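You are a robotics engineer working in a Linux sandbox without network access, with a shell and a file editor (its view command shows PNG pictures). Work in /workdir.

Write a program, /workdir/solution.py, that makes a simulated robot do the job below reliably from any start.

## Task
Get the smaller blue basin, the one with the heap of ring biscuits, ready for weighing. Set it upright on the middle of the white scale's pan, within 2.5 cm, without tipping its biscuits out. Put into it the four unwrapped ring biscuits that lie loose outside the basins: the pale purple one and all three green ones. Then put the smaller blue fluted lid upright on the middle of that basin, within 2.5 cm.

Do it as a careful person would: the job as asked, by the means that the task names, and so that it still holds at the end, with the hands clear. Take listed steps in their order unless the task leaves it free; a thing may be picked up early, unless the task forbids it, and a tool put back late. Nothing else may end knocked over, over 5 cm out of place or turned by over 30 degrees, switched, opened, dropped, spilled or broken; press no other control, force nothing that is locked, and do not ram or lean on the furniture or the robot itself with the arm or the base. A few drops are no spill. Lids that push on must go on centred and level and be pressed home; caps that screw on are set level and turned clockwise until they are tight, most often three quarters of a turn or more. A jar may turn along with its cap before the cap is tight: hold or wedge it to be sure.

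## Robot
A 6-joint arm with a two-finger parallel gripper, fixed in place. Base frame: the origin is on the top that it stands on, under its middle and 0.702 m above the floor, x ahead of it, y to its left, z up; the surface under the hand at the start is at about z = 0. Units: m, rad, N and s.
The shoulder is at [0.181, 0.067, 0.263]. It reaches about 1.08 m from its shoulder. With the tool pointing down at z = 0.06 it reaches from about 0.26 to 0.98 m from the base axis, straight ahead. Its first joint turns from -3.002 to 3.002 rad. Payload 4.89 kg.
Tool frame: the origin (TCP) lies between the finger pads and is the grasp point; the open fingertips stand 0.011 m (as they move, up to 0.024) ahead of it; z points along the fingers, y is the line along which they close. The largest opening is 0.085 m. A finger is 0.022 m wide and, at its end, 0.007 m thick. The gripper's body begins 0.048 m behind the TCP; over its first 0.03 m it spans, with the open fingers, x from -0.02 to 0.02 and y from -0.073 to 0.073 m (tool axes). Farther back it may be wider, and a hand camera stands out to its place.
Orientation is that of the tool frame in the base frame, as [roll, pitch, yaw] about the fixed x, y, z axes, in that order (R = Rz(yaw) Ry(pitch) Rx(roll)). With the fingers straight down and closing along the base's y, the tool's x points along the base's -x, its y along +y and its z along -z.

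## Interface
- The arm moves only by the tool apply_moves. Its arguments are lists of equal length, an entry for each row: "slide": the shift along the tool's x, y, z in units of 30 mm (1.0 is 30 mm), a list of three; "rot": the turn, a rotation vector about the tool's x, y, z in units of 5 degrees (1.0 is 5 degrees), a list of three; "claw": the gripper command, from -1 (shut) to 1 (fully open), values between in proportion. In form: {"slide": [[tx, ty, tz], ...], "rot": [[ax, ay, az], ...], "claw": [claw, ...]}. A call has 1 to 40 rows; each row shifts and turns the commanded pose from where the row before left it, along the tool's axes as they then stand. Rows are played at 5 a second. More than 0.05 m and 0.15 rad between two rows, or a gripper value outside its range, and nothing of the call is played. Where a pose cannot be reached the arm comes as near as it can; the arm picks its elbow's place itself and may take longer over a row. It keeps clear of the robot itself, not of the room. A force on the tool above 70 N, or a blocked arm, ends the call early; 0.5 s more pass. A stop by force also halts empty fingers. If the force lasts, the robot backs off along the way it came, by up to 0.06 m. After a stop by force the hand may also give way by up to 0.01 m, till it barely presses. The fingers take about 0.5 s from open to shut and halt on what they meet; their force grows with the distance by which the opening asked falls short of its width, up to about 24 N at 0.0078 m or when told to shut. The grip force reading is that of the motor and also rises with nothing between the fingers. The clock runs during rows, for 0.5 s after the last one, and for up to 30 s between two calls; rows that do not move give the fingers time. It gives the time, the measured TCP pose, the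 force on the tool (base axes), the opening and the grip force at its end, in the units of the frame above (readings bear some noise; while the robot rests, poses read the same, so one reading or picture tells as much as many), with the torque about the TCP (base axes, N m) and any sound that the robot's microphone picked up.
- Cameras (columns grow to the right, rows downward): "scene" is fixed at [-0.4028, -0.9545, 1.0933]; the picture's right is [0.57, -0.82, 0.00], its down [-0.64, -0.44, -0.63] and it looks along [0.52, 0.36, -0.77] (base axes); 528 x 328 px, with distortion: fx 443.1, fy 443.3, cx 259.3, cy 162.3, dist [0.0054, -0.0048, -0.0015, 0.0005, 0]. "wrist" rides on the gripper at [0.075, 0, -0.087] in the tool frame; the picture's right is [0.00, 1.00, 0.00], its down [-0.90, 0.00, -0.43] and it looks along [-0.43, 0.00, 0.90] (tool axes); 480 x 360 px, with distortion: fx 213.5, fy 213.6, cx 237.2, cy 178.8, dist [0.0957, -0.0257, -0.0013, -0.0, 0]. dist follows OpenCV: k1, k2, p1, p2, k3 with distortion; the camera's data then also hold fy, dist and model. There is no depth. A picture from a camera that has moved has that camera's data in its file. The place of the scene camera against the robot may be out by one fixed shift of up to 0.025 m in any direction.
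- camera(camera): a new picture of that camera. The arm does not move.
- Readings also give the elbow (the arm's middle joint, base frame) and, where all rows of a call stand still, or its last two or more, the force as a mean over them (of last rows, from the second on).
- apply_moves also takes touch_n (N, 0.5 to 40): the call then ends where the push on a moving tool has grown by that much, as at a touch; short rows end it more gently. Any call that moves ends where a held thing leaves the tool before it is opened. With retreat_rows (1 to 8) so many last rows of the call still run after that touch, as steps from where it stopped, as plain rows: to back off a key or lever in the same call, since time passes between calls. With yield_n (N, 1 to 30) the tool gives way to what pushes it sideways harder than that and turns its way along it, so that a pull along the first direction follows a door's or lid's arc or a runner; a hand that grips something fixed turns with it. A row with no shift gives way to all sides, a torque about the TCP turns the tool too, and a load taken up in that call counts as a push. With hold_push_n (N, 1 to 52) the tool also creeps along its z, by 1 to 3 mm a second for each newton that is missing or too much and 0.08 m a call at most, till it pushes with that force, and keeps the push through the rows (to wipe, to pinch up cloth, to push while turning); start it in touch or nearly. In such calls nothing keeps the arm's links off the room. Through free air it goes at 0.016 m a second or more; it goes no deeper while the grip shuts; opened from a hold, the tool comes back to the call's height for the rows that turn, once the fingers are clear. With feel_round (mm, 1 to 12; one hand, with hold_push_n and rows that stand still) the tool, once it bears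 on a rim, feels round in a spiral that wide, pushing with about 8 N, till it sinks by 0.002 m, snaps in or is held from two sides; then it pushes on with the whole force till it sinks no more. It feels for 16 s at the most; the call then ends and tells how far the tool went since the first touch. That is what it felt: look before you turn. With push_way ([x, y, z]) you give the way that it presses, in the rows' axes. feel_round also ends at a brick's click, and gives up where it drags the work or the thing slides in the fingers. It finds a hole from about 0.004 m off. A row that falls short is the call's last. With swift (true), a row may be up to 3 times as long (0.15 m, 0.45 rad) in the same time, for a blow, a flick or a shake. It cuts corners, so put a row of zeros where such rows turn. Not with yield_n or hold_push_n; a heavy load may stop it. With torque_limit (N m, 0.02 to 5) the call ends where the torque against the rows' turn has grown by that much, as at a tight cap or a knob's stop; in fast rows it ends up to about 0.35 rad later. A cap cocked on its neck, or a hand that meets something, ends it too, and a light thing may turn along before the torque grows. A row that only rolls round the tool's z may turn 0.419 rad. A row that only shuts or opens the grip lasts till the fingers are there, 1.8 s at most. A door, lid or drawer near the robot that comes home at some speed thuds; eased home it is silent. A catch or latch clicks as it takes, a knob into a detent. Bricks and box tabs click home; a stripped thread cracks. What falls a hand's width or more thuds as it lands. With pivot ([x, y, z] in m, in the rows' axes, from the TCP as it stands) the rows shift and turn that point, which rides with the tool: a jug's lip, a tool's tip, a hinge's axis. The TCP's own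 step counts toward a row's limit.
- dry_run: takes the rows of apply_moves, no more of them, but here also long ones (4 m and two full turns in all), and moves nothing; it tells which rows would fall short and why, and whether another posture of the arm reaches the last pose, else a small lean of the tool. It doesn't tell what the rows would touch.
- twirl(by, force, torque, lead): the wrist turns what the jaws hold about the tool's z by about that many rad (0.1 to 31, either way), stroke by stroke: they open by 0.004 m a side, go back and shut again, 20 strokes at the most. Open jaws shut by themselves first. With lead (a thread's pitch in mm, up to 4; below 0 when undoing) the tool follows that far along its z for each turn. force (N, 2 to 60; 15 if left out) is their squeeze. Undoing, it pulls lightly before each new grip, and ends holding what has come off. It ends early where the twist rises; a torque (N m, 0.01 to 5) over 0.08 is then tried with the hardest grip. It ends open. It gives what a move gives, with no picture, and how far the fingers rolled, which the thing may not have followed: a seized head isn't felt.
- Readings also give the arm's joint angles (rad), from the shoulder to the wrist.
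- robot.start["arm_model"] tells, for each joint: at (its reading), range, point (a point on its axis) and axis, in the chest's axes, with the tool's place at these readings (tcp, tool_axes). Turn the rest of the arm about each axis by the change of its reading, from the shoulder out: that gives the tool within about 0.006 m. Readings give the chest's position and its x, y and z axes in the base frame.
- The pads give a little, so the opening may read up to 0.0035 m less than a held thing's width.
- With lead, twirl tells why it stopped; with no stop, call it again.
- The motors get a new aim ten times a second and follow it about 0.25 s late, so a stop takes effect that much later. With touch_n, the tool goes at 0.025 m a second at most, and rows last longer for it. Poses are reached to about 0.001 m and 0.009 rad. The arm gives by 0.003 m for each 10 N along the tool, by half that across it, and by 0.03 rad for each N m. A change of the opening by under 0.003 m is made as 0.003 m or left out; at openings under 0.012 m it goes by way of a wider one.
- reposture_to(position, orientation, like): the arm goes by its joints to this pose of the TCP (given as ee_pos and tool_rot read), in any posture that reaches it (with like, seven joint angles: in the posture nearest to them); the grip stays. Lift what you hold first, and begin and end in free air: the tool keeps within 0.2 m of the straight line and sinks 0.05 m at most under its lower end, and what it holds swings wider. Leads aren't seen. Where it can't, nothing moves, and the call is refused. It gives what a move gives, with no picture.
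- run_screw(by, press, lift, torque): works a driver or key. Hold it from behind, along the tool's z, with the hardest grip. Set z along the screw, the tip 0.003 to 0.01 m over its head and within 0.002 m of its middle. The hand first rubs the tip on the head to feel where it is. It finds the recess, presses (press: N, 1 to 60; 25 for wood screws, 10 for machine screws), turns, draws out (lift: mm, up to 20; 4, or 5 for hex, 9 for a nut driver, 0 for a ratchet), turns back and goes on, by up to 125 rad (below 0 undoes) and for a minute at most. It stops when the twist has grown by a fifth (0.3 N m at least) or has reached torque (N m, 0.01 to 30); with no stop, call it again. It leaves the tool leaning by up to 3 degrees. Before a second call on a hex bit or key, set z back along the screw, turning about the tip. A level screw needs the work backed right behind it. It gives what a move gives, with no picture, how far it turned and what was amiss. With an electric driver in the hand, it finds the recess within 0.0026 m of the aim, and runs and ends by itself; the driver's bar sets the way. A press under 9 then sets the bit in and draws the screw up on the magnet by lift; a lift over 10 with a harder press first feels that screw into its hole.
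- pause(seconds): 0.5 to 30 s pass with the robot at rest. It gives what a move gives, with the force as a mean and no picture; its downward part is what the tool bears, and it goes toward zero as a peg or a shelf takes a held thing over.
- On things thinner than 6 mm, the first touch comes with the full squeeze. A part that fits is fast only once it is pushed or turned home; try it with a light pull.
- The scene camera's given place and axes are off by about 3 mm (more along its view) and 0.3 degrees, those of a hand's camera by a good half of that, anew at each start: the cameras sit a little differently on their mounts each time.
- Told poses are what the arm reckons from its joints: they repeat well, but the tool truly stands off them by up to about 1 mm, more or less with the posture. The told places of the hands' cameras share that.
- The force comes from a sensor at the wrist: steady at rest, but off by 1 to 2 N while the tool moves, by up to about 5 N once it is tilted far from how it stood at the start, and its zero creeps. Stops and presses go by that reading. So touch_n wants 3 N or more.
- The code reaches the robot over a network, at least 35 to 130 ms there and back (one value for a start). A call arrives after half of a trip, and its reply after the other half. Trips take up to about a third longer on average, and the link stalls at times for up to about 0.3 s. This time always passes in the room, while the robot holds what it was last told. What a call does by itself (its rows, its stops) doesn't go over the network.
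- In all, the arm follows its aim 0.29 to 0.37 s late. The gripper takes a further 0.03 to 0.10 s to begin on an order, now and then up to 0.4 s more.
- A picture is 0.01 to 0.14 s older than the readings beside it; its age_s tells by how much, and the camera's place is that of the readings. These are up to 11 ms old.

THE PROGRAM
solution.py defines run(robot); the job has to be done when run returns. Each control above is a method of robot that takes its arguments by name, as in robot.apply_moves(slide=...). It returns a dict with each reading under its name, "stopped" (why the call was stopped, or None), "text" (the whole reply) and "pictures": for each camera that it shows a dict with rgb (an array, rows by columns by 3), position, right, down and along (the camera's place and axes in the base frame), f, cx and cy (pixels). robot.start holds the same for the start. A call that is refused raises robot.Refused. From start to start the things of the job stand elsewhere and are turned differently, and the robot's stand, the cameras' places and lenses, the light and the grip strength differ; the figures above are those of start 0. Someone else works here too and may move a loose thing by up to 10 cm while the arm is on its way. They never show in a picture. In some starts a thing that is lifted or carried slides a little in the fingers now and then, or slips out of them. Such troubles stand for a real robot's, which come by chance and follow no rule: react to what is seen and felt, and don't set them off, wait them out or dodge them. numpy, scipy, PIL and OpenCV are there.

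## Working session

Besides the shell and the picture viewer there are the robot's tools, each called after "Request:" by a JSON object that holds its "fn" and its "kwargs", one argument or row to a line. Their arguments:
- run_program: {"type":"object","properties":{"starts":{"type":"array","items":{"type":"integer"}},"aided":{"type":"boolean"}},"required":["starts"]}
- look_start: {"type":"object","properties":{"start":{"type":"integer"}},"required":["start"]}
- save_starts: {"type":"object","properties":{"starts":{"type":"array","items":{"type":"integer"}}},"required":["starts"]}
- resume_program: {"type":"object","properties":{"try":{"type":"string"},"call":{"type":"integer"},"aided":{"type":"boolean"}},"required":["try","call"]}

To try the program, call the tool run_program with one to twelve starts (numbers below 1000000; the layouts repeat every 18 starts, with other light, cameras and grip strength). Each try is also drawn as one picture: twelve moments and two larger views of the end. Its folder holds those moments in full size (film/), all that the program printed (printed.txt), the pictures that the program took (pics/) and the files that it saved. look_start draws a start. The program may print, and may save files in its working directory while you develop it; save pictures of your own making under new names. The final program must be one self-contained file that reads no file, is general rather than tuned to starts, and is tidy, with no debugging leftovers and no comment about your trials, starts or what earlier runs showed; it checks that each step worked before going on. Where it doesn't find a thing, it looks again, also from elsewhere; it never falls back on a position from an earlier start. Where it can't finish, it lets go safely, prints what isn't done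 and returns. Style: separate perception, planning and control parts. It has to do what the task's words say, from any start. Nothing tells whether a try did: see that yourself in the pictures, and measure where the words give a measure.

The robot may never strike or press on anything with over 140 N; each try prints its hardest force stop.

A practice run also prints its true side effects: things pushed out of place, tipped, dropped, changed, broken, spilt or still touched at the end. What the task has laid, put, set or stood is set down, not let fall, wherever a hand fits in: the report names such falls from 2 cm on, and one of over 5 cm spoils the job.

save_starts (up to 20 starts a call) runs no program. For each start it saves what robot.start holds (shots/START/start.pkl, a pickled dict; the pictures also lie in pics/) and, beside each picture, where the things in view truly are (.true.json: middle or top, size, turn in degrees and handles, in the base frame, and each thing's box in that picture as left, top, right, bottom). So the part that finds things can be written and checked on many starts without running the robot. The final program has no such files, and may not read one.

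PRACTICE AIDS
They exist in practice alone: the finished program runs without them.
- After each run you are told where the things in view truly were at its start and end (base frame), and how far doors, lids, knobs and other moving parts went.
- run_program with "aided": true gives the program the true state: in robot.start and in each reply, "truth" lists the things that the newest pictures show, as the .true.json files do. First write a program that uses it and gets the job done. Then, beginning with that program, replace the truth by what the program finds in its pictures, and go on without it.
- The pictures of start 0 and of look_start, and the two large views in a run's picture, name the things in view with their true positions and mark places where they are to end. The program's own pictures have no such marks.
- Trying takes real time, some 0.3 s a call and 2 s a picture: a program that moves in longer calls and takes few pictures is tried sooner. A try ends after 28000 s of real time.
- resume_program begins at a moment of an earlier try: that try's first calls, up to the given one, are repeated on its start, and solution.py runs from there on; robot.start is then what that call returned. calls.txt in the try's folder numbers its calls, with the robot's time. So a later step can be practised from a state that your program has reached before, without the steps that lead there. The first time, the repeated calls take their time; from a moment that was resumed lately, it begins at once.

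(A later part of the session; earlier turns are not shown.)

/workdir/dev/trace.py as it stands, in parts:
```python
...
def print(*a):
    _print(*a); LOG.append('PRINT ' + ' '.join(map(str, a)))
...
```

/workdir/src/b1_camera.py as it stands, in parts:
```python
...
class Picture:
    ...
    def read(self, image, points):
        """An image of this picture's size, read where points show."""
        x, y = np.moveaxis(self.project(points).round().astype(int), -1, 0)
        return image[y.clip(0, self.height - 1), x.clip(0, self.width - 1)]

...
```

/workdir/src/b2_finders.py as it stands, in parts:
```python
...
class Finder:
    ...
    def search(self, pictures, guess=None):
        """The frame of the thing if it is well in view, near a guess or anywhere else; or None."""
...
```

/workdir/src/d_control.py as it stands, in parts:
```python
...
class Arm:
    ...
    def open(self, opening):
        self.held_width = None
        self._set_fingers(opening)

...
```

```bash
cd /workdir; cat src/b3_table.py src/b2_finders.py
```

```text
class Table:
    """What is known of the table: its relief, the frames of the job's things and the rings."""

    def __init__(self):
        self.relief = Relief()
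        self.heap = Heap()
        self.places = {}
        self.checked = set()        # the things seen from near by, and not touched since
        self.rings = []
        self.passed_over = []       # where rings lie that a close look showed to be wrapped
        self.laid_in = Counter()    # the rings set down in the basin, by colour
        self.fallen_near = Counter()    # and those that fell so near it that they may be in it
        self.bumps = []             # points on what the arm may have met unseen

    def rest_of(self, picture, border):
        """A picture but for the known things."""
        return picture.without([frame.place(shape.shell) for shape, frame in self.places.items()], border)

    def absorb(self, picture, points, noise):
        """Add stereo points to the relief, but none of the known things, whose gloss misleads."""
        clear = self.rest_of(picture, 6).shows(points)
        self.relief.absorb(points[clear], noise[clear])
        self._wipe_known_things()

    def note(self, shape, frame):
        self.places[shape] = frame
        self.checked.discard(shape)
        self._wipe_known_things()

    def note_rings(self, found, pictures):
        """Record the rings found; those that should have shown in the pictures and didn't grow doubtful."""
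        kept = [old for old in self.rings if all(old.distance(new.frame.origin) > 0.035 for new in found)]
        for ring in kept:
            ring.doubt += 0.25 * all(picture.shows(ring.frame.origin) for picture in pictures)
        self.rings = kept + found
        self._wipe_known_things()

    def note_ring_let_go(self, colour, frame, fell):
        beyond_mouth = self.beyond_mouth(frame.origin)
        if beyond_mouth > 0:
            self.rings.append(Ring(frame, colour, doubt=0.0))
        if fell:
            self.fallen_near[colour] += int(beyond_mouth < 0.1)
        else:
            self.laid_in[colour] += int(beyond_mouth < 0)

    def likely_rings(self, colours, most_doubt=2.0):
        """The recorded rings of these colours that may be unwrapped, the likeliest first."""
        rings = [ring for ring in self.rings if ring.colour in colours and ring.doubt < most_doubt
                 and all(ring.distance(place) > 0.03 for place in self.passed_over)]
        return sorted(rings, key=lambda ring: ring.doubt)

    def solids(self, *without):
        """Points on the recorded things, but for those given."""
        shells = [frame.place(shape.shell) for shape, frame in self.places.items() if shape not in without]
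        shells += [ring.frame.place(RING.shell) for ring in self.rings if ring.bare and ring not in without]
        if BASIN in self.places and self.heap not in without:
            shells.append(self.places[BASIN].place(self.heap.relief.surface_points()))
        return shells + self.bumps

    def beyond_mouth(self, point):
        """How far a point lies outside the basin's mouth; below zero within it."""
        return outside_box(self.places[BASIN].local(point), BASIN_MOUTH) if BASIN in self.places else np.inf

    def _wipe_known_things(self):
        for shape, frame in self.places.items():
            self.relief.wipe(shape.edge(frame), 0.01, below=np.inf)
        for ring in self.rings:
            if ring.bare:
                self.relief.wipe(RING.edge(ring.frame), 0.01, below=ring.frame.origin[2] + 0.05)


def ramp(values, low, high):
    """Zero up to low, one from high on, and in proportion between them."""
    return np.clip((values - low) / (high - low), 0, 1)


def blur(image, sigma):
    return cv2.GaussianBlur(image.astype(np.float32), (0, 0), sigma)


def plastic_blue(rgb):
    """How much colours are like the basin's and lid's, gloss included; the sheet's blue is deeper."""
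    red, green, blue = np.moveaxis(rgb + 1, -1, 0)
    matt = ramp(green / blue, 0.44, 0.52) * ramp(1 - red / blue, 0.2, 0.35) * ramp(blue, 35, 55)
    return np.maximum(matt * ramp(blue / green, 1.0, 1.1), ramp(green, 170, 200) * ramp(blue / red, 1.0, 1.1))


def plain_white(rgb):
    """How much colours are like the pan's, in the light or in the shade."""
    least, most = rgb.min(axis=-1), rgb.max(axis=-1) + 1
    return ramp(least / most, 0.62, 0.74) * ramp(least, 25, 45)


class TopView:
    """A picture redrawn as seen from straight over a plane, on a grid round the plane's origin."""

    def __init__(self, picture, plane, reach, cell):
        self.plane, self.cell, self.middle = plane, cell, int(reach / cell)
        steps = np.arange(-self.middle, self.middle + 1) * cell
        self.points = plane.place(np.stack(np.broadcast_arrays(steps[:, None], steps, 0.0), axis=-1))
        fineness = cell * picture.focal[0] / norm(plane.origin - picture.camera.origin)
        self.rgb = picture.sample(blur(picture.rgb, max(0.3, 0.4 * fineness)), picture.project(self.points))
        self.seen = ndimage.binary_erosion(picture.shows(self.points)).astype(np.float32)

    def gather(self, image, offsets, weights=1.0):
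        """For each cell, the weighted mean of an image at offsets in the plane from that cell."""
        cells = np.round(offsets[:, :2] / self.cell).astype(int)
        half = np.abs(cells).max()
        kernel = np.zeros((2 * half + 1, 2 * half + 1), np.float32)
        np.add.at(kernel, tuple((cells + half).T), weights / len(cells))
        return cv2.filter2D(image.astype(np.float32), -1, kernel, borderType=cv2.BORDER_CONSTANT)


def edge_directions(rgb, sigma):
    """The cosine and sine of twice the direction across edges, fading to zero where there is none."""
    levels = np.log(blur(rgb, sigma) + 15)
    first, second = np.gradient(levels, axis=(0, 1))
    a, b, c = (blur(product.sum(axis=-1), sigma) for product in (first * first, second * second, first * second))
    return np.stack([a - b, 2 * c], axis=-1) / (a + b + 0.012 ** 2)[..., None]


class Finder:
    """Finds a thing by its outline and colour: roughly in a top view, then by fitting its edges."""
    GOOD_MATCH = 0.6
    SURE_MATCH = 0.8

    def __init__(self, shape, colour, face, profile, period, levels, play=1.0):
        self.shape = shape
        self.colour = colour
        self.face = face            # points at the outline's height where that colour shows
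        self.period = period        # the turn after which the thing looks the same
        self.levels = levels        # heights that its origin is likely to have
        self.leeway = np.array([0.02, 0.02, 0.002 * play, 0.01 * play, 0.01 * play, 0.2])   # of shift and turn
        self.contours = np.array([at_height(shape.outline * part, z) for part, z in [(1, shape.edge_z), *profile]])
        along = np.roll(shape.outline, -1, axis=0) - np.roll(shape.outline, 1, axis=0)
        self.facing = np.arctan2(-along[:, 0], along[:, 1])

    def confirm(self, pictures, guess, reach=0.02, least_seen=0.15):
        """The thing's frame within some reach of a guess, or None; a part of it in view will do."""
        guess = guess.levelled()
        roughs = self._rough_frames(pictures[0], guess, reach, 0.002, np.radians(np.arange(-16, 17, 2)))
        frames = [self._fit(pictures, rough) for rough in [guess, *roughs]]
        scores = [self._match(pictures, frame, least_seen) - 3 * norm(frame.origin - guess.origin) for frame in frames]
        best = frames[np.argmax(scores)]
        return best if self._match(pictures, best, least_seen) > self.GOOD_MATCH else None

    def search(self, pictures, guess=None):
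        """The frame of the thing if it is well in view, near a guess or anywhere else; or None."""
        frame = guess and self.confirm(pictures, guess, 0.04, 0.6)
        best = self._match(pictures, frame, 0.6) if frame else self.GOOD_MATCH
        for level in self.levels:
            if best > self.SURE_MATCH:
                break
            plane = Frame.level(pictures[0].view_middle() + level * UP, 0.0)
            for rough in self._rough_frames(pictures[0], plane, 0.7, 0.005, np.arange(0, self.period, np.radians(5))):
                fitted = self._fit(pictures, rough)
                if (match := self._match(pictures, fitted, 0.6)) > best:
                    best, frame = match, fitted
        return frame

    def _rough_frames(self, picture, plane, reach, cell, yaws):
        """The best few frames in a plane, within some reach of its origin and turned by one of the yaws."""
        size = norm(self.shape.outline).max()
        view = TopView(picture, plane.backed_off(-self.shape.edge_z), reach + size, cell)
        directions = edge_directions(view.rgb, 0.7) * view.seen[..., None]
        colour = self.colour(view.rgb) * view.seen
        scores = []
        for yaw in yaws:
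            turned = Frame.level(np.zeros(3), yaw)
            edge, face = self.shape.edge(turned), turned.place(at_height(self.face, 0.0))
            twice = 2 * (yaw + self.facing)
            agreement = (view.gather(directions[..., 0], edge, np.cos(twice))
                         + view.gather(directions[..., 1], edge, np.sin(twice)))
            share = view.gather(colour, face) / (view.gather(view.seen, face) + 0.01)
            scores.append(agreement / (view.gather(view.seen, edge) + 0.2) * share ** 3)
        scores = np.array(scores) * (norm(view.points - view.plane.origin) < reach)
        peaks = np.argwhere((scores == ndimage.maximum_filter(scores, 5)) & (scores > max(0.2, 0.7 * scores.max())))
        peaks = sorted(peaks, key=lambda peak: -scores[tuple(peak)])[:3]
        return [plane @ Frame.level([(i - view.middle) * cell, (j - view.middle) * cell, 0], yaws[k])
                for k, i, j in peaks]

    def _silhouette(self, picture, frame):
        """The thing's own points that bound it in a picture and are in view, their pixels, and the way out."""
        pixels = picture.project(frame.place(self.contours))
        along = np.roll(pixels[0], -1, axis=0) - np.roll(pixels[0], 1, axis=0)
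        outward = along[:, ::-1] * (-1, 1) / (norm(along)[:, None] + 1e-9)
        outermost = np.sum(pixels * outward, axis=-1).argmax(axis=0), np.arange(len(outward))
        in_view = picture.shows(frame.place(self.contours[outermost]))
        return self.contours[outermost][in_view], pixels[outermost][in_view], outward[in_view]

    def _fit(self, pictures, rough):
        """Move a frame till its outline lies on the pictures' edges, and no more than that needs."""
        def moved(change):
            return rough @ Frame(change[:3], turn(change[3:]))

        def misfit(change, targets):
            gaps = [np.sum((picture.project(moved(change).place(points)) - pixels) * outward, axis=1)
                    for picture, points, pixels, outward in targets]
            return np.concatenate(gaps + [change / self.leeway / 3] * 9)

        change = np.zeros(6)
        for span in (0.007, 0.004, 0.002):
            targets = [(picture, *self._edges_near(picture, moved(change), span)) for picture in pictures]
            change = least_squares(misfit, change, args=(targets,), loss="soft_l1", f_scale=0.5, max_nfev=12,
                                   x_scale=(1, 1, 1, 10, 10, 10)).x
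        frame = moved(change)
        return frame.levelled() if frame.tilt < np.radians(3) else frame

    def _edges_near(self, picture, frame, span):
        """The silhouette, with each pixel moved onto the likeliest edge within a span of it."""
        points, pixels, outward = self._silhouette(picture, frame)
        reach = max(2.0, span * picture.focal[0] / norm(frame.origin - picture.camera.origin))
        offsets = np.arange(-reach - 3, reach + 1.1, 0.25)
        profiles = picture.sample(blur(picture.rgb, 0.7), pixels[:, None] + offsets[:, None] * outward[:, None])
        steps = profiles[:, 12:-4] - profiles[:, 8:-8]
        strength = np.sqrt(norm(steps)) * (0.2 + self.colour(profiles[:, :-16]))
        best = offsets[10:-6][(strength * np.exp(-0.5 * (offsets[10:-6] / reach) ** 2)).argmax(axis=1)]
        return points, pixels + best[:, None] * outward, outward

    def _match(self, pictures, frame, least_seen):
        """From zero to one, how well the pictures show the thing at a frame."""
        agreements, colours = [], []
        for picture in pictures:
            _, pixels, outward = self._silhouette(picture, frame)
            directions = picture.sample(edge_directions(picture.rgb, 0.8), pixels[:, None])[:, 0]
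            twice = 2 * np.arctan2(outward[:, 0], outward[:, 1])
            agreements += list(np.sum(directions * heading(twice)[:, :2], axis=1))
            face = frame.place(at_height(self.face, self.shape.edge_z))
            colours += list(self.colour(picture.read(picture.rgb, face[picture.shows(face)]).astype(float)))
        if len(agreements) < least_seen * len(pictures) * len(self.facing) or not colours:
            return 0.0
        return np.mean(agreements) * np.mean(colours) ** 3


FINDERS = {
    BASIN: Finder(BASIN, plastic_blue, BASIN_OUTLINE * 0.92, [], np.pi, (0.0, PAN_Z, 0.02)),
    LID: Finder(LID, plastic_blue, np.vstack([LID.outline[::3] * part for part in (0.85, 0.6, 0.35)]),
                [(0.88, 0.015), (0.7, 0.025)], np.pi, (0.006, PAN_Z + BASIN_LEDGE_Z, 0.03, 0.055, 0.08)),
    SCALE: Finder(SCALE, plain_white, box_outline(0.048, 0.055, 0.02) + (0.0, 0.008),
                  [(0.97, -0.010), (0.94, -0.030)], 2 * np.pi, (PAN_Z,), play=0.02)}


@dataclass(eq=False)
class Ring:
    """A ring biscuit as seen; a doubt under one says that it is unwrapped."""
    frame: Frame
    colour: str
    doubt: float

    @property
    def bare(self):
        return self.doubt < 1

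    def distance(self, place):
        return norm((self.frame.origin - place)[:2])


def paleness(rgb):
    return np.log(rgb.min(axis=-1) + 20.0)


def pale_spots(picture, height):
    """The places at a height where something of a ring's size is paler than most of what is round it."""
    plane = Frame.level(picture.view_middle() + height * UP, 0.0)
    view = TopView(picture, plane, min(0.8, 2.2 * picture.camera.origin[2]), 0.002)
    pale = paleness(view.rgb)
    steps = [(view.gather(pale, np.vstack([sector * 0.010, sector * 0.013])) - view.gather(pale, sector * 0.024))
             * (view.gather(view.seen, sector * 0.024) > 0.99)
             for sector in heading(np.arange(24) * np.pi / 12).reshape(8, 3, 3)]
    score = np.sort(steps, axis=0)[2] * view.seen
    return view.points[(score == ndimage.maximum_filter(score, 11)) & (score > 0.3)]


class Spokes:
    """A picture read along level spokes from the middle of a pale spot, to tell what lies there."""
    ANGLES = np.arange(32) * np.pi / 16
    RADII = np.arange(0, 0.0451, 0.0005)

    def __init__(self, picture, spot):
        self.middle = spot
        image = blur(picture.rgb, 0.3)
        for _ in range(3):
            points = self.middle + heading(self.ANGLES)[:, None] * self.RADII[:, None]
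            self.rgb, self.seen = picture.sample(image, picture.project(points)), picture.shows(points)
            self.whole = self.seen[:, self._band(0.012, 0.027)].all(axis=1)
            shift_x, shift_y, self.radius = self._fit_outline()
            self.middle = self.middle + (shift_x, shift_y, 0)
        self.sight = (self.middle - picture.camera.origin) / (self.middle - picture.camera.origin)[2]
        self.pale = paleness(self.rgb)
        self.body = self.pale[:, self._band(0.008, 0.013)].mean(axis=1)
        self.hole = np.median(self.body) - self.pale[:, self._band(0, 0.005)].min()
        self.tint = np.log(np.median(self.rgb[:, self._band(0.008, 0.014)], axis=(0, 1)) + 1)

    def _band(self, inner, outer):
        return (self.RADII >= inner) & (self.RADII <= outer)

    def _fit_outline(self):
        """The shift of the middle and the radius of the slight oval at which the paleness ends."""
        fall = -ndimage.gaussian_filter1d(self.rgb.min(axis=-1), 2, axis=1, order=1)
        edges = self.RADII[(fall * np.exp(-0.5 * ((self.RADII - RING_RADIUS) / 0.007) ** 2)).argmax(axis=1)]
        waves = np.column_stack([heading(self.ANGLES)[:, :2], np.ones(32), heading(2 * self.ANGLES)[:, :2]])
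        stiffness, fit = np.diag([0.01, 0.01, 0.01, 4, 4]), np.array([0, 0, RING_RADIUS, 0, 0])
        for _ in range(6):
            weighted = waves.T * self.whole / np.hypot(1, (waves @ fit - edges) / 0.0007)
            fit = np.linalg.solve(weighted @ waves + stiffness, weighted @ edges)
        return fit[:3]

    @property
    def is_ring(self):
        """Whether this is an evenly pale thing of a ring's size with a hole."""
        return (self.whole.mean() > 0.6 and abs(self.radius - RING_RADIUS) < 0.004 and self.hole > 0.25
                and np.ptp(np.percentile(self.body[self.whole], [10, 90])) < 0.6 and np.ptp(self.tint) < 0.4)

    @property
    def colour(self):
        red, green, blue = self.tint
        return "green" if green - (red + blue) / 2 > 0.04 else "purple"

    @property
    def doubt(self):
        """Film glints round a ring, lays a haze on the table there and lightens the hole."""
        skirt = self.pale[self.whole][:, self._band(0.022, 0.027)]
        table = np.percentile(self.pale[self.seen & self._band(0.026, 0.045)], 15)
        glints = np.percentile(skirt.max(axis=1), 60) - np.median(self.body)
        haze = np.median(skirt.mean(axis=1)) - table
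        return 2.6 + 2.0 * glints + 1.3 * haze - 0.4 * self.hole


def find_rings(pictures, level=TABLE_Z):
    """The rings in one picture, taken to lie at a level, or in a pair, which tells their own."""
    rings = []
    for spot in pale_spots(pictures[0], level + RING.edge_z):
        first = Spokes(pictures[0], spot)
        if not first.is_ring:
            continue
        middle = first.middle
        if len(pictures) > 1 and (second := Spokes(pictures[1], middle)).is_ring:
            parting = first.sight - second.sight
            rise = (second.middle - first.middle) @ parting / (parting @ parting)
            middle = middle + first.sight * rise
        rings.append(Ring(Frame.level(middle - RING.edge_z * UP, 0.0), first.colour, first.doubt))
    return rings


class Heap:
    """The relief of the biscuits in the basin, in the basin's frame."""

    def __init__(self):
        self.relief = Relief()

    @classmethod
    def seen(cls, basin, picture, points, noise):
        heap, local = cls(), basin.local(points)
        red, _, blue = picture.read(picture.rgb, points).T
        biscuit = (outside_box(local, BASIN_MOUTH) < 0) & (local[:, 2] < BASIN_RIM_Z + 0.02) & (red > 0.62 * blue)
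        heap.relief.absorb(local[biscuit], noise[biscuit])
        return heap
```

```bash
cd /workdir; cat src/b1_camera.py; cat dev/trace.py dev/faults.py dev/report.py
```

```text
# ======================================================================================
# Perception
# ======================================================================================

class Picture:
    """One picture with its camera. For the hand camera, give the fingers' opening too."""

    def __init__(self, data, finger_gap=None):
        self.rgb = np.asarray(data["rgb"])
        self.height, self.width = self.rgb.shape[:2]
        left, _, right = np.linalg.svd(np.column_stack([data["right"], data["down"], data["along"]]))
        self.camera = Frame(np.array(data["position"], float), left @ right)
        self.focal = np.array([data["f"], data.get("fy", data["f"])], float)
        self.centre = np.array([data["cx"], data["cy"]], float)
        self.distortion = np.array(data.get("dist", np.zeros(5)), float)
        self.free = np.pad(np.ones((self.height - 4, self.width - 4), np.uint8), 2)
        if finger_gap is not None:
            self._hide_gripper(finger_gap)

    def _hide_gripper(self, gap):
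        sine, cosine = np.sin(CAMERA_SLANT), np.cos(CAMERA_SLANT)
        mount = Frame(CAMERA_PLACE, np.array([[0, -cosine, -sine], [1, 0, 0], [0, -sine, cosine]]))
        pad, tip = gap / 2, fingertip_reach(gap)
        slices = [(0.011, pad, pad + 0.008, tip), (0.011, pad, pad + 0.010, tip - 0.036),
                  (0.020, pad - 0.003, pad + 0.034, tip - 0.046), (0.020, 0.008, 0.075, -0.062)]
        corners = [[(sx * x, y, z) for sx in (1, -1) for y in (inner, outer)] for x, inner, outer, z in slices]
        parts = [corners[k] + corners[k + 1] for k in range(3)]
        parts.append([(x, y, z) for x in (0.021, -0.02) for y in (0, 0.03) for z in (-0.046, -0.07)])
        tool = self.camera @ mount.inverse()
        for part in parts:
            for side in (1, -1):
                self.free &= 1 - self._silhouette(tool.place(np.multiply(part, (1, side, 1))), 5)

    def without(self, bodies, border):
        """This picture, leaving out of account what convex bodies cover and some pixels round them."""
        picture = copy.copy(self)
        for points in bodies:
            picture.free = picture.free & (1 - self._silhouette(points, border))
        return picture

    def _pixels(self, flat):
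        k1, k2, p1, p2, k3 = self.distortion
        x, y = flat[..., 0], flat[..., 1]
        r2 = np.minimum(x * x + y * y, 2.5)
        gain = 1 + r2 * (k1 + r2 * (k2 + r2 * k3))
        bent = np.stack([x * gain + 2 * p1 * x * y + p2 * (r2 + 2 * x * x),
                         y * gain + 2 * p2 * x * y + p1 * (r2 + 2 * y * y)], axis=-1)
        return bent * self.focal + self.centre

    def project(self, points):
        """The pixels of points; those behind the camera land far outside the picture."""
        seen = self.camera.local(points)
        pixels = self._pixels(seen[..., :2] / np.maximum(seen[..., 2:], 1e-6))
        return np.where(seen[..., 2:] > 0.01, pixels, -1e4).clip(-1e4, 1e4)

    def sample(self, image, pixels):
        """An image of this picture's size, read at an array (rows by columns by 2) of pixels."""
        if not pixels.size:
            return np.zeros(pixels.shape[:2] + image.shape[2:])
        return cv2.remap(image, pixels.astype(np.float32), None, cv2.INTER_LINEAR)

    def shows(self, points):
        """Which points lie in the picture and not behind the gripper."""
        return self.read(self.free, points) > 0

    def _silhouette(self, points, border):
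        mask = np.zeros_like(self.free)
        ahead = points[self.camera.local(points)[:, 2] > 0.01]
        if len(ahead):
            hull = cv2.convexHull(self.project(ahead).round().astype(np.int32))
            cv2.polylines(cv2.fillConvexPoly(mask, hull, 1), [hull], True, 1, 2 * border + 1)
        return mask

    def read(self, image, points):
        """An image of this picture's size, read where points show."""
        x, y = np.moveaxis(self.project(points).round().astype(int), -1, 0)
        return image[y.clip(0, self.height - 1), x.clip(0, self.width - 1)]

    def view_middle(self):
        """The point of the table in the middle of the picture."""
        return self.camera.backed_off(self.camera.origin[2] / self.camera.axes[2, 2]).origin


def stereo_points(first, second):
    """Surface points seen in two pictures taken side by side, with the noise of their depth."""
    if (second.camera.origin - first.camera.origin) @ first.camera.axes[:, 0] < 0:
        first, second = second, first
    baseline = second.camera.origin - first.camera.origin
    across = baseline / norm(baseline)
    below = np.cross(first.camera.axes[:, 2], across)
    below /= norm(below)
    focal, span = first.focal[0], 96
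    columns, rows = np.meshgrid(np.arange(first.width) - first.width / 2,
                                np.arange(first.height) - first.height / 2)
    rays = (np.stack([columns, rows, np.full_like(rows, focal)], axis=-1) / focal
            @ np.array([across, below, np.cross(across, below)]))
    images, usable = [], []
    for picture in (first, second):
        pixels = picture.project(picture.camera.origin + rays)
        images.append(cv2.copyMakeBorder(picture.sample(picture.rgb, pixels), 0, 0, span, 0, cv2.BORDER_CONSTANT))
        usable.append(cv2.erode(picture.sample(picture.free, pixels), np.ones((7, 7), np.uint8)) > 0)
    matcher = cv2.StereoSGBM_create(0, span, 7, P1=8 * 147, P2=48 * 147, disp12MaxDiff=1, preFilterCap=31,
                                    uniquenessRatio=12, speckleWindowSize=120, speckleRange=1,
                                    mode=cv2.STEREO_SGBM_MODE_HH)
    shift = matcher.compute(*images)[:, span:] / 16
    partner = np.round(np.arange(first.width) - shift).astype(int)
    good = ((shift > 6) & (shift < span - 3) & usable[0] & (partner >= 0)
            & np.take_along_axis(usable[1], partner.clip(0, first.width - 1), axis=1))
    depth = focal * norm(baseline) / shift[good]
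    return first.camera.origin + rays[good] * depth[:, None], 0.25 * depth / shift[good]


class Relief:
    """A grid of the heights of what stands on the table, made from stereo pairs."""
    CELL = 0.005
    REACH = 1.3
    MOST_NOISE = 0.012
    FURNITURE_Z = 0.15      # what is taller than this is taken to stay where it is

    def __init__(self):
        size = int(2 * self.REACH / self.CELL)
        self.heights = np.zeros((size, size))
        self.noise = np.full((size, size), np.inf)

    def _cells(self, points):
        cells = ((np.asarray(points)[..., :2] + self.REACH) / self.CELL).astype(int)
        return tuple(np.moveaxis(cells.clip(0, len(self.heights) - 1), -1, 0))

    def _furniture(self):
        return ndimage.binary_opening(self.heights > self.FURNITURE_Z, np.ones((3, 3)))

    def _uncharted(self):
        return ndimage.binary_opening(np.isinf(self.noise), np.ones((5, 5)))

    def _places(self, mask):
        return (np.argwhere(mask) + 0.5) * self.CELL - self.REACH

    def absorb(self, points, noise):
        keep = (points[:, 2] > -0.04) & (points[:, 2] < 0.4) & (noise < self.MOST_NOISE)
        cells = self._cells(points[keep])
        tops, spread = np.full_like(self.heights, -1), np.zeros_like(self.heights)
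        np.maximum.at(tops, cells, points[keep, 2])
        np.maximum.at(spread, cells, noise[keep])
        seen = tops > -1
        tops[tops < 0.009 + 2.5 * spread] = 0
        tops = np.minimum(tops, ndimage.rank_filter(tops, -4, size=3) + 0.005)
        tops[tops <= 0.005] = 0
        sharper = seen & (spread < 0.7 * self.noise) & ~ndimage.binary_dilation(self._furniture(), iterations=3)
        self.heights = np.where(sharper, tops, np.maximum(self.heights, tops))
        self.noise[seen] = np.minimum(self.noise, spread)[seen]

    def distrust(self):
        """Let the next pictures overrule those so far."""
        self.noise *= 2

    def wipe(self, outline, border, below):
        """Forget what stood within a border round an outline and was lower than a height."""
        mask = np.zeros(self.heights.shape, np.uint8)
        hull = cv2.convexHull(np.column_stack(self._cells(outline)[::-1]).astype(np.int32))
        cv2.fillConvexPoly(mask, hull, 1)
        cv2.polylines(mask, [hull], True, 1, 2 * round(border / self.CELL) + 1)
        self.heights[(mask > 0) & (self.heights < below)] = 0
        self.noise[(mask > 0) & np.isinf(self.noise)] = self.MOST_NOISE

    def height_at(self, points):
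        return self.heights[self._cells(points)]

    def furniture_frontier(self):
        """Points on tall things beyond which the table has not been seen."""
        frontier = self._furniture() & ndimage.binary_dilation(self._uncharted(), iterations=2)
        return at_height(self._places(frontier), self.FURNITURE_Z)

    def crowding(self, points):
        """For each point, the share of its neighbourhood that is not known to be bare table."""
        around = np.asarray(points)[:, None] + heading(np.arange(8) * np.pi / 4)[:, :2] * 0.03
        cells = self._cells(around)
        return ((self.heights[cells] > 0) | np.isinf(self.noise[cells])).mean(axis=1)

    def padded(self):
        """This relief with its things taken to go on into unseen cells, and the tall ones farther."""
        relief = copy.copy(self)
        tall = ndimage.maximum_filter(self.heights * self._furniture(), 33) * self._uncharted()
        relief.heights = np.maximum(tall, np.where(np.isinf(self.noise), ndimage.maximum_filter(self.heights, 9),
                                                   self.heights))
        return relief

    def surface_points(self):
        """Points on the cells' tops and down their free sides."""
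        raised = self.heights > 0
        places, tops = self._places(raised), self.heights[raised]
        feet = ndimage.minimum_filter(self.heights, 3)[raised]
        return np.vstack([np.column_stack([places, tops - drop])[tops - drop >= feet]
                          for drop in np.arange(0, 0.4, 0.01)])


# ---- development wrapper (not part of the final program) ----
import pickle, time, traceback
NAMES = {"basin": "small serving basin", "lid": "small fluted lid", "scale": "scale pan"}
def true_frame(shape, truth):
    for t in truth or []:
        if t['name'] == NAMES[shape.name]:
            if 'top' in t:
                return Frame.level(t['top'], np.radians(t['yaw']))
            return Frame.level([*t['centre'][:2], t['foot_top_z'][0]], np.radians(t['yaw']))
LOG = []
class Spy:
    def __init__(self, robot):
        self.robot = robot; self.start = robot.start; self.Refused = robot.Refused; self.n = 0; self.last = robot.start
    def apply_moves(self, **k):
        r = self.last = self.robot.apply_moves(**k); self.n += 1
        who = [f.name for f in traceback.extract_stack()[:-1] if f.name not in ('_play', '_set_fingers', 'run', 'carry_out', '<module>')][-3:]
        LOG.append(f"{self.n} t={r['time']:.1f} {'>'.join(who)} rows={len(k['slide'])} p={np.round(r['ee_pos'],4).tolist()} rpy={np.round(np.degrees(r['tool_rot'])).tolist()} F={r['force']} T={r['wrist_torque']} gap={r['finger_gap']} sq={r['finger_force']} {r['stopped'] or ''} {r.get('sound','')}")
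        return r
    def dry_run(self, **k):
        r = self.robot.dry_run(**k); self.n += 1
        if 'every row is in reach' not in r['text']: LOG.append(f"{self.n} DRY {r['text'][:300]}")
        return r
    def camera(self, camera):
        r = self.robot.camera(camera=camera); self.n += 1
        self.truth = r.get('truth')
        who = [f.name for f in traceback.extract_stack()[:-2]][-3:]
        pickle.dump(dict(picture=r['pictures'][camera], camera=camera, truth=self.truth, gap=self.last['finger_gap'], who=who,
                         ee_pos=self.last['ee_pos'], tool_rot=self.last['tool_rot']), open(f'p{self.n:03d}.pkl', 'wb'))
        LOG.append(f"{self.n} picture {camera} {who}")
        return r
_picture = Arm.picture
def picture(self, camera="wrist"):
    p = _picture(self, camera); p.truth = self.robot.truth; return p
Arm.picture = picture
def _logged(method):
    def wrapper(self, pictures, *a, **k):
        t0 = time.process_time(); f = method(self, pictures, *a, **k); t = true_frame(self.shape, getattr(pictures[-1], 'truth', None))
        text = f"   {method.__name__} {self.shape.name} ({time.process_time()-t0:.1f}s): " + (f"{np.round(f.origin,4)} yaw {np.degrees(f.yaw):.1f} tilt {np.degrees(f.tilt):.1f} match {self._match(pictures, f, 0):.2f}" if f else "None")
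        if f and t: text += f" err {np.round(1000*(f.origin-t.origin),1)} dyaw {np.degrees(wrapped(f.yaw-t.yaw,np.pi)):.1f}"
        elif t: text += f" (true {t.origin})"
        LOG.append(text); return f
    return wrapper
Finder.confirm = _logged(Finder.confirm); Finder.search = _logged(Finder.search)
_find_rings = find_rings
def find_rings(pictures, *a, **k):
    t0 = time.process_time(); found = _find_rings(pictures, *a, **k)
    LOG.append(f"   rings ({time.process_time()-t0:.1f}s): " + ', '.join(f"{r.colour[0]} {np.round(r.frame.origin,3)} {r.doubt:.2f}" for r in found)); return found
_print = print
def print(*a):
    _print(*a); LOG.append('PRINT ' + ' '.join(map(str, a)))
_run = run
def run(robot):
    spy = Spy(robot)
    try:
        _run(spy)
    finally:
        open('log.txt', 'w').write('\n'.join(LOG) + '\n')
        _print('calls', spy.n, 'time', spy.last['time'], 'cpu', round(time.process_time(), 1))


# ---- fault injection (development only) ----
_run2 = run
def run(robot):
    rng = np.random.default_rng(int(np.asarray(robot.start['pictures']['wrist']['rgb']).sum()))
    KINDS = FAULT_KINDS
    plan = {k: True for k in rng.choice(KINDS, min(FAULT_COUNT, len(KINDS)), replace=False)}
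    ring_no = {'slip': rng.integers(4), 'move': rng.integers(4)}; count = Counter()
    _print('faults', [str(k) for k in plan])
    def away():
        return rng.uniform(0.03, 0.1) * heading(np.array(rng.uniform(0, 6.28)))
    def fire(kind, text=''):
        if plan.get(kind):
            plan[kind] = False; LOG.append(f'PRINT FAULT {kind} {text}'); return True
    sb, tr, pl, carry = Handler.set_basin_on_scale, Handler.take_ring, Handler.put_lid_on_basin, Arm.carry
    def shift(self, shape, kind):
        d = away()
        if fire(kind, np.round(d, 3)): self.table.places[shape] = self.table.places[shape].shifted(d)
    def set_basin_on_scale(self):
        shift(self, BASIN, 'move_basin'); shift(self, SCALE, 'move_scale'); sb(self)
    def take_ring(self, ring):
        count['ring'] += 1; d = away()
        if count['ring'] > ring_no['move'] and fire('move_ring', np.round(d, 3)): ring.frame = ring.frame.shifted(d)
        tr(self, ring)
    def put_lid_on_basin(self):
        shift(self, LID, 'move_lid'); pl(self)
    def carry_(self, path, step):
        w = self.held_width; kind = 'slip_basin' if w < 0.02 else 'slip_lid' if w < 0.03 else 'slip_ring'
        if len(path) > 4 and plan.get(kind) and (kind != 'slip_ring' or count['ring'] > ring_no['slip']):
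            k = int(rng.integers(2, len(path) + 1)); carry(self, path[:k], step)
            fire(kind, f'{k}/{len(path)} at {np.round(self.frame.origin,3)}')
            asked, self.held_width = self.opening, None
            self._set_fingers(w + 0.012); self._set_fingers(w + 0.012)
            if kind == 'slip_basin': self.go(self.frame.backed_off(0.02))
            self.held_width = w; self._set_fingers(asked)
            return carry(self, np.vstack([self.line(), path[k - 1:]]), step)
        carry(self, path, step)
    Handler.set_basin_on_scale, Handler.take_ring, Handler.put_lid_on_basin, Arm.carry = set_basin_on_scale, take_ring, put_lid_on_basin, carry_
    _run2(robot)
import sys,re,glob
for d in sorted(glob.glob('/workdir/runs/'+sys.argv[1]+'_*'),key=lambda d:int(d.split('start')[1])):
    try: L=open(d+'/log.txt').read().split('\n')
    except FileNotFoundError: print(d,'no log'); continue
    print('==',d.split('/')[-1], 'lid tries', sum('put_lid_on_basin>_set_down>feel' in l for l in L), 'dry', sum(' DRY ' in l for l in L))
    for k,l in enumerate(L):
        if l.startswith('PRINT') and 'is done' not in l: print('   ',L[k-1][:170]); print('   ',l)
        if 'set_basin_on_scale\', \'glance' in l: print(L[k+1][:150])
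        if re.search(r'thud|crack|click',l): print('    SOUND',l[:40],l[-80:])
    # truth of the rings at the last look into the basin, and gaps while carrying
    import pickle, numpy as np
    best=0
    for f in sorted(glob.glob(d+'/p*.pkl'))[-14:]:
        T=pickle.load(open(f,'rb'))['truth'] or []
        b=[t for t in T if t['name']=='small serving basin']
        if b: best=max(best,sum(t['name']=='ring biscuit' and np.linalg.norm(np.subtract(t['centre'],b[0]['centre'])[:2])<0.09 and t['centre'][2]>0.045 for t in T))
    gaps=[float(re.search(r'gap=([\d.]+)',l).group(1)) for l in L if 'grip_gently' in l]
    sq=[float(re.search(r'sq=([\d.]+)',l).group(1)) for l in L if 'grip_gently' in l]
    print('    rings seen in basin',best,'grips',gaps,sq)
```

```bash
cd /workdir; cat dev/exp_grip.py; ls runs | tr '\n' ' '; echo; for d in runs/01[3-6]_*; do [ -f $d/log.txt ] && { echo -n "$(basename $d): "; grep 'grip_gently' $d/log.txt | sed -E 's/.*gap=([0-9.]+) sq=([0-9.]+).*/\1@\2/' | tr '\n' ' '; echo; }; done
```

```text
def run(robot):
    kin = Kinematics(robot.start); arm = Arm(robot, kin)
    def truth(camera='wrist'):
        c = robot.camera(camera=camera)
        return [t for t in c['truth'] if t['name'] == 'small serving basin'][0]
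    def frame(t): return Frame.level([*t['centre'][:2], 0], np.radians(t['yaw']))
    t = [t for t in robot.start['truth'] if t['name'] == 'small serving basin'][0]
    home = frame(t)
    for roll, a in [(35, 0.027), (35, 0.031), (35, 0.023), (30, 0.034), (30, 0.038), (25, 0.038), (40, 0.0215), (44, 0.0145), (44, 0.0225), (50, 0.013)]:
        th = np.radians(roll); gap = 0.02275 * np.cos(th) - 0.0027 * np.sin(th)
        x, z = np.round(np.array([0.057, 0.061]) + gap / 2 * np.array([np.cos(th), -np.sin(th)]) + (0.0247 - a) * np.array([np.sin(th), np.cos(th)]), 4).tolist()
        basin = frame(t)
        grips = [basin @ wall @ hand_frame([x, 0, z], way * np.pi / 2, roll=way * np.radians(roll)) for way in (1, -1) for wall in (Frame.level(np.zeros(3), 0), HALF_TURN)]
        grips = [g for g in grips if norm(g.origin[:2] - kin.base[:2]) > norm(basin.origin[:2] - kin.base[:2])]
        grip = min(grips, key=lambda g: abs(kin.solve(kin.encode(g)[None])[1][0]))
        path = arm.line(grip.backed_off(0.06).shifted(0.04 * UP), grip.backed_off(0.06), grip)
        if not arm.can_follow(path):
            print('out of reach', roll); continue
        arm.open(0.042); arm.follow(path[:-1])
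        if arm.feel_toward(grip, 0.005) > 0.005:
            print('touch', roll); arm.go(grip.backed_off(0.06)); continue
        arm._set_fingers(0); gaps = [arm.gap]; force = arm.reading['force']
        grip = home @ basin.inverse() @ grip
        up = grip.shifted(0.05 * UP)
        swung = Frame.level(home.origin, 0) @ Frame.level(home.axes[:, 0] * 0.04, -0.3) @ Frame.level(-home.origin, 0) @ up.shifted(0.02 * UP)
        for k, goal in enumerate([up, swung, up, swung]):
            arm.go(goal, step=0.02); gaps.append(arm.gap)
            if abs(gaps[-1] - gaps[-2]) > 0.0005 or k == 3:
                t = truth(); print('    move', k, 'rel', np.round(1000 * (grip @ goal.inverse()).place(t['centre']) - 1000 * home.origin), 'tilt', t['tilt'], 'dyaw', round(t['yaw'] - np.degrees((goal @ grip.inverse() @ home).yaw)), arm.reading['stopped'] or '')
            if arm.gap < 0.005: break
        print((roll, a, x, z), 'squeeze', arm.reading['finger_force'], 'gaps', gaps, force)
        if arm.gap > 0.005:
            arm.go(up); arm.feel_toward(grip.shifted(-0.005 * UP), 0.004)
        arm.open(0.042); arm.go(arm.frame.backed_off(0.06)); t = truth()
002_start0 003_start0 004_start0 005_start12 005_start15 005_start17 005_start7 006_start0 007_start0 008_start0 008_start12 008_start17 009_start0 009_start17 010_start0 010_start12 010_start17 010_start3 011_start12 011_start17 011_start3 012_start1 012_start12 012_start17 012_start7 013_start1 013_start15 013_start7 013_start8 014_start0 014_start3 014_start7 015_start15 015_start20 015_start21 015_start22 015_start23 015_start24 015_start27 015_start28 015_start29 015_start31 015_start32 015_start34 016_start30 016_start36 016_start43 016_start44 016_start47 016_start53 
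013_start1: 0.0359@6.3 0.0365@5.8 0.0359@3.7 0.0343@0.0 0.0327@5.0 
013_start15: 0.0369@8.7 0.0372@9.2 0.0339@0.1 0.0339@10.7 0.0369@8.5 
013_start7: 0.0343@0.0 0.034@5.8 0.036@4.3 0.036@6.7 0.036@4.3 
013_start8: 0.0372@7.2 0.0345@0.1 0.0335@6.5 0.0368@8.5 0.0356@5.4 
014_start0: 
014_start3: 
014_start7: 
015_start15: 0.0363@7.4 0.036@7.2 0.0345@0.0 0.0327@9.1 0.0369@7.6 
015_start20: 0.0372@5.4 0.0369@5.4 0.0359@3.8 0.0336@0.0 0.0333@5.2 
015_start21: 0.0369@8.5 0.0369@8.7 0.0372@9.0 0.0345@0.1 0.0333@8.1 
015_start22: 0.0364@3.2 0.034@0.8 0.034@5.7 0.0367@3.8 0.0367@5.1 
015_start23: 0.0335@0.1 0.0333@5.1 0.0365@5.8 0.0367@7.9 0.0367@5.7 
015_start24: 0.0373@9.0 0.034@0.1 0.0336@7.1 0.0361@6.1 0.0368@6.2 
015_start27: 0.0363@7.9 0.0339@0.2 0.0339@12.6 0.0372@11.7 0.0369@11.7 
015_start28: 0.0373@7.9 0.0343@0.0 0.0337@7.6 0.0363@6.2 0.037@8.5 
015_start29: 0.0356@3.8 0.0344@0.1 0.0337@6.0 0.0367@8.1 0.0367@6.3 
015_start31: 0.034@0.0 0.0335@9.7 0.0372@11.9 0.0369@11.2 0.0369@8.5 
015_start32: 0.0369@7.2 0.0363@6.7 0.0345@0.0 0.0327@7.3 0.036@4.4 
015_start34: 0.0356@6.6 0.0364@8.1 0.0346@0.1 0.0335@8.2 0.0367@5.7 
016_start30: 0.0371@6.8 0.036@3.1 0.0367@4.9 0.0339@0.1 0.0339@8.0 
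016_start36: 0.0372@7.7 0.0372@6.9 0.036@4.1 0.0344@0.0 0.034@8.4 0.0356@7.1 
016_start43: 0.0355@7.0 0.0355@19.1 0.0339@0.1 0.0339@8.8 0.0368@9.4 0.036@6.0 
016_start44: 0.0368@5.3 0.0368@5.4 0.0345@0.1 0.0336@4.0 0.0357@2.5 0.0368@4.9 
016_start47: 0.0364@5.5 0.0367@6.7 0.0339@0.0 0.0336@6.7 0.0339@0.0 0.0339@8.0 0.0367@7.2 
016_start53: 0.0367@8.9 0.0339@0.2 0.0339@9.3 0.0371@11.8 
```

```bash
cd /workdir; grep -n -B6 -A12 'left the tool' runs/016_start43/log.txt | cut -c1-250 | head -60; tail -20 runs/016_start43/printed.txt | cut -c1-300
```

```text
95-77 t=119.9 carry_>carry>follow rows=9 p=[0.4357, -0.1387, 0.0522] rpy=[-179.0, -3.0, 123.0] F=[0.4, 0.7, 0.3] T=[-0.11, 0.07, -0.01] gap=0.0355 sq=18.4  
96-78 t=122.6 carry_>carry>follow rows=10 p=[0.4158, -0.3333, 0.1645] rpy=[-175.0, -2.0, 84.0] F=[0.6, 1.1, 0.5] T=[-0.16, 0.08, 0.01] gap=0.0355 sq=18.3  
97-79 t=125.2 carry_>carry>follow rows=10 p=[0.438, -0.4566, 0.1576] rpy=[-173.0, 0.0, 62.0] F=[0.5, 0.5, 1.0] T=[-0.1, 0.06, 0.02] gap=0.0355 sq=18.7  
98-80 picture wrist ['lay_ring_in_basin', 'glance', 'picture']
99-   confirm basin (0.6s): [ 0.4775 -0.4578  0.0432] yaw -118.7 tilt 0.0 match 0.96 err [-2.5  0.2  0.2] dyaw 0.3
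100-81 t=127.6 lay_ring_in_basin>go>follow rows=5 p=[0.4385, -0.4558, 0.1068] rpy=[-173.0, 0.0, 61.0] F=[0.3, 0.5, 1.0] T=[-0.07, 0.05, 0.02] gap=0.0355 sq=18.9  
101:82 t=131.2 _add_ring>lay_ring_in_basin>feel_toward rows=20 p=[0.4378, -0.4557, 0.0811] rpy=[-173.0, -0.0, 62.0] F=[0.5, 0.9, 2.5] T=[-0.09, 0.1, 0.02] gap=0.032 sq=0.1 stopped in row 14: the held thing left the tool; the commanded pose is now the
102-PRINT Looking again, as what was held slipped out of the fingers.
103-83 t=132.5 _draw_back>_release>open rows=2 p=[0.4377, -0.456, 0.0821] rpy=[-173.0, -0.0, 62.0] F=[-0.1, 0.8, 3.2] T=[-0.13, 0.02, 0.01] gap=0.044 sq=0.1  
104-84 t=134.0 _draw_back>go>follow rows=4 p=[0.4426, -0.4585, 0.1303] rpy=[-173.0, -0.0, 62.0] F=[0.1, 0.2, 0.5] T=[-0.05, 0.01, -0.01] gap=0.044 sq=0.0  
105-86 t=136.5 _take_pair>reach>follow rows=7 p=[0.4438, -0.5048, 0.212] rpy=[180.0, -12.0, 72.0] F=[-0.2, -0.2, -0.6] T=[0.04, -0.03, 0.0] gap=0.044 sq=0.0  
106-87 picture wrist ['_check', '_take_pair', 'picture']
107-88 t=138.1 _take_pair>go>follow rows=4 p=[0.4838, -0.5166, 0.2115] rpy=[-180.0, -13.0, 72.0] F=[-0.9, 0.3, 0.3] T=[-0.05, -0.12, -0.03] gap=0.044 sq=0.1  
108-89 picture wrist ['_check', '_take_pair', 'picture']
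109-   confirm basin (0.7s): [ 0.4785 -0.4592  0.0435] yaw -118.4 tilt 0.0 match 0.91 err [-1.5 -0.2  0.5] dyaw 0.6
110-   search basin (0.8s): [ 0.4785 -0.4592  0.0435] yaw -118.4 tilt 0.0 match 0.91 err [-1.5 -0.2  0.5] dyaw 0.6
111-91 t=142.8 _take_pair>reach>follow rows=12 p=[0.5164, -0.0867, 0.1686] rpy=[180.0, -12.0, 86.0] F=[-0.5, -0.1, -0.4] T=[0.04, -0.07, -0.03] gap=0.044 sq=0.0  
112-92 picture wrist ['_check_ring', '_take_pair', 'picture']
113-93 t=144.4 _take_pair>go>follow rows=4 p=[0.4757, -0.0841, 0.1693] rpy=[180.0, -12.0, 86.0] F=[0.3, -0.1, 0.2] T=[0.01, 0.06, 0.02] gap=0.044 sq=0.0  
While letting go, the arm fell short of its aim.
Looking again, as there is no clear way for the arm.
While letting go, the arm fell short of its aim.
Looking again, as there is no clear way for the arm.
While letting go, the arm fell short of its aim.
Looking again, as there is no clear way for the arm.
While letting go, the arm fell short of its aim.
Looking again, as there is no clear way for the arm.
While letting go, the arm fell short of its aim.
Looking again, as there is no clear way for the arm.
While letting go, the arm fell short of its aim.
Looking again, as there is no clear way for the arm.
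While letting go, the arm fell short of its aim.
Looking again, as there is no clear way for the arm.
While letting go, the arm fell short of its aim.
Looking again, as there is no clear way for the arm.
While letting go, the arm fell short of its aim.
While letting go, the arm fell short of its aim.
Stopped, as too many attempts failed. Not done: put the lid on the basin.
calls 1499 time 549.5 cpu 149.8
```

```bash
cd /workdir; python3 - <<'E'
import re,glob
for d in sorted(glob.glob('runs/01[56]_*'))[:18]:
    L=open(d+'/log.txt').read().split('\n'); out=[]
    for k,l in enumerate(L):
        if 'grip_gently' in l and 'grip_gently' not in L[k+1]:
            s=[]
            for m in L[k:k+25]:
                if '_release' in m: break
                g=re.search(r'gap=([\d.]+) sq=([\d.]+)',m)
                if g: s.append((float(g[1]),float(g[2])))
            out.append(f"{s[0][1]}->[{min(x[1] for x in s)},{max(x[1] for x in s)}] g{1000*(min(x[0] for x in s)-s[0][0]):.1f}")
    print(d[5:],' | '.join(out))
E
grep -h 'lay_ring_in_basin>feel' runs/015_*/log.txt | sed -E 's/.*rows=([0-9]+).*F=(\[[^]]*\]).*sq=[0-9.]+ (.{0,60}).*/\1 \2 \3/' | head -30; grep -h 'lay_ring_in_basin>feel' runs/015_start15/log.txt | head -1
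```

```text
015_start15 7.4->[6.8,7.6] g0.0 | 7.2->[6.4,7.3] g-0.3 | 9.1->[8.4,9.4] g0.0 | 7.6->[6.8,7.8] g0.0
015_start20 5.4->[5.1,5.8] g0.0 | 5.4->[5.4,6.2] g0.0 | 3.8->[3.8,4.4] g0.0 | 5.2->[5.0,6.0] g0.0
015_start21 8.5->[8.4,9.0] g0.0 | 8.7->[8.7,9.5] g0.0 | 9.0->[7.2,9.0] g-0.3 | 8.1->[7.4,8.1] g0.0
015_start22 3.2->[2.6,3.2] g0.0 | 5.7->[4.9,5.8] g0.0 | 3.8->[3.2,4.0] g0.0 | 5.1->[4.8,5.2] g0.0
015_start23 5.1->[5.1,5.9] g0.0 | 5.8->[5.4,5.9] g-0.5 | 7.9->[7.2,7.9] g-0.2 | 5.7->[5.0,5.9] g-0.2
015_start24 9.0->[8.6,9.3] g0.0 | 7.1->[6.8,7.3] g0.0 | 6.1->[5.7,6.7] g0.0 | 6.2->[6.1,6.9] g0.0
015_start27 7.9->[7.8,8.1] g0.0 | 12.6->[12.0,12.6] g0.0 | 11.7->[9.2,11.8] g-0.9 | 11.7->[8.6,11.7] g-0.9
015_start28 7.9->[6.9,8.3] g-1.0 | 7.6->[5.8,7.7] g-1.0 | 6.2->[5.1,6.5] g-0.3 | 8.5->[8.0,8.8] g0.0
015_start29 3.8->[2.9,3.8] g0.0 | 6.0->[5.5,6.4] g0.0 | 8.1->[7.7,8.3] g0.0 | 6.3->[4.9,6.3] g-0.3
015_start31 9.7->[8.1,9.7] g-0.7 | 11.9->[10.8,11.9] g0.0 | 11.2->[10.9,11.7] g0.0 | 8.5->[8.5,11.8] g-0.9
015_start32 7.2->[6.8,7.5] g0.0 | 6.7->[4.7,6.7] g-0.6 | 7.3->[7.3,7.9] g0.0 | 4.4->[3.6,6.6] g-0.3
015_start34 6.6->[6.1,7.0] g0.0 | 8.1->[7.8,8.9] g-0.4 | 8.2->[7.2,8.2] g-0.4 | 5.7->[5.7,6.9] g-0.3
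016_start30 6.8->[6.3,6.8] g0.0 | 3.1->[3.1,4.0] g0.0 | 4.9->[4.6,5.0] g0.0 | 8.0->[6.0,8.0] g-0.6
016_start36 7.7->[7.1,7.9] g0.0 | 6.9->[0.0,6.9] g-3.2 | 4.1->[3.5,4.8] g-0.4 | 8.4->[5.8,8.9] g-1.2 | 7.1->[6.6,7.6] g0.0
016_start43 19.1->[0.1,19.1] g-3.5 | 8.8->[8.2,9.4] g0.0 | 9.4->[9.3,10.0] g0.0 | 6.0->[0.1,6.0] g-2.4
016_start44 5.3->[4.3,5.3] g0.0 | 5.4->[5.0,5.8] g0.0 | 4.0->[4.0,4.9] g0.0 | 2.5->[0.0,3.0] g-1.2 | 4.9->[4.1,5.3] g0.0
016_start47 5.5->[4.2,5.6] g-0.3 | 6.7->[6.6,7.4] g0.0 | 6.7->[0.0,6.7] g-2.8 | 8.0->[8.0,8.7] g0.0 | 7.2->[6.0,7.2] g-0.3
016_start53 8.9->[7.7,8.9] g-0.3 | 9.3->[6.9,9.8] g-0.6 | 11.8->[0.0,11.8] g-3.2
20 [-0.6, -0.2, 0.4] stopped in row 18: the force on the tool changed by as much 
21 [-0.3, 0.8, 1.0] stopped in row 14: the force on the tool changed by as much 
21 [0.2, 0.0, 0.7] stopped in row 16: the force on the tool changed by as much 
21 [-0.3, 0.4, 1.0] stopped in row 14: the force on the tool changed by as much 
20 [-0.7, 0.4, 1.4] stopped in row 9: the force on the tool changed by as much a
21 [-0.8, 1.4, 1.4] stopped in row 13: the force on the tool changed by as much 
21 [0.1, 0.1, 0.1] stopped in row 12: the force on the tool changed by as much 
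20 [-0.4, 0.5, 0.3] stopped in row 11: the force on the tool changed by as much 
20 [-0.6, -1.1, 0.7] stopped in row 16: the force on the tool changed by as much 
20 [-0.2, 0.0, 1.4] stopped in row 16: the force on the tool changed by as much 
21 [-0.6, -0.7, 1.0] stopped in row 16: the force on the tool changed by as much 
20 [0.0, -1.1, 1.5] stopped in row 13: the force on the tool changed by as much 
20 [0.2, -0.3, 0.9] stopped in row 15: the force on the tool changed by as much 
20 [0.1, -0.6, 1.5] stopped in row 15: the force on the tool changed by as much 
21 [-0.2, -0.3, 0.8] stopped in row 15: the force on the tool changed by as much 
20 [0.0, -0.4, 0.7] stopped in row 12: the force on the tool changed by as much 
20 [0.6, 0.2, 0.8] stopped in row 15: the force on the tool changed by as much 
21 [0.4, -0.3, 1.3] stopped in row 17: the force on the tool changed by as much 
20 [0.9, 0.1, 1.6] stopped in row 13: the force on the tool changed by as much 
20 [1.3, 0.3, 1.5] stopped in row 14: the force on the tool changed by as much 
21 [0.0, 0.1, 0.4] stopped in row 14: the force on the tool changed by as much 
20 [0.6, -0.2, 2.3] stopped in row 15: the force on the tool changed by as much 
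21 [-0.2, 0.0, 2.0] stopped in row 13: the force on the tool changed by as much 
21 [-0.1, -0.4, 1.9] stopped in row 16: the force on the tool changed by as much 
21 [0.3, 0.1, -0.5] stopped in row 20: the force on the tool changed by as much 
21 [-0.1, 0.9, 0.9] stopped in row 15: the force on the tool changed by as much 
21 [0.4, -0.4, 0.5] stopped in row 13: the force on the tool changed by as much 
21 [0.3, 0.4, 0.8] stopped in row 16: the force on the tool changed by as much 
20 [0.5, 0.1, 0.4] stopped in row 18: the force on the tool changed by as much 
20 [0.3, -0.1, 1.6] stopped in row 16: the force on the tool changed by as much 
85 t=117.1 _add_ring>lay_ring_in_basin>feel_toward rows=20 p=[0.0768, -0.7336, 0.0776] rpy=[173.0, -0.0, -164.0] F=[-0.6, -0.2, 0.4] T=[0.04, -0.07, 0.01] gap=0.0363 sq=6.9 stopped in row 18: the force on the tool changed by as much as was asked; the commanded pose now lies on the row's line, as far along as the tool got 
```

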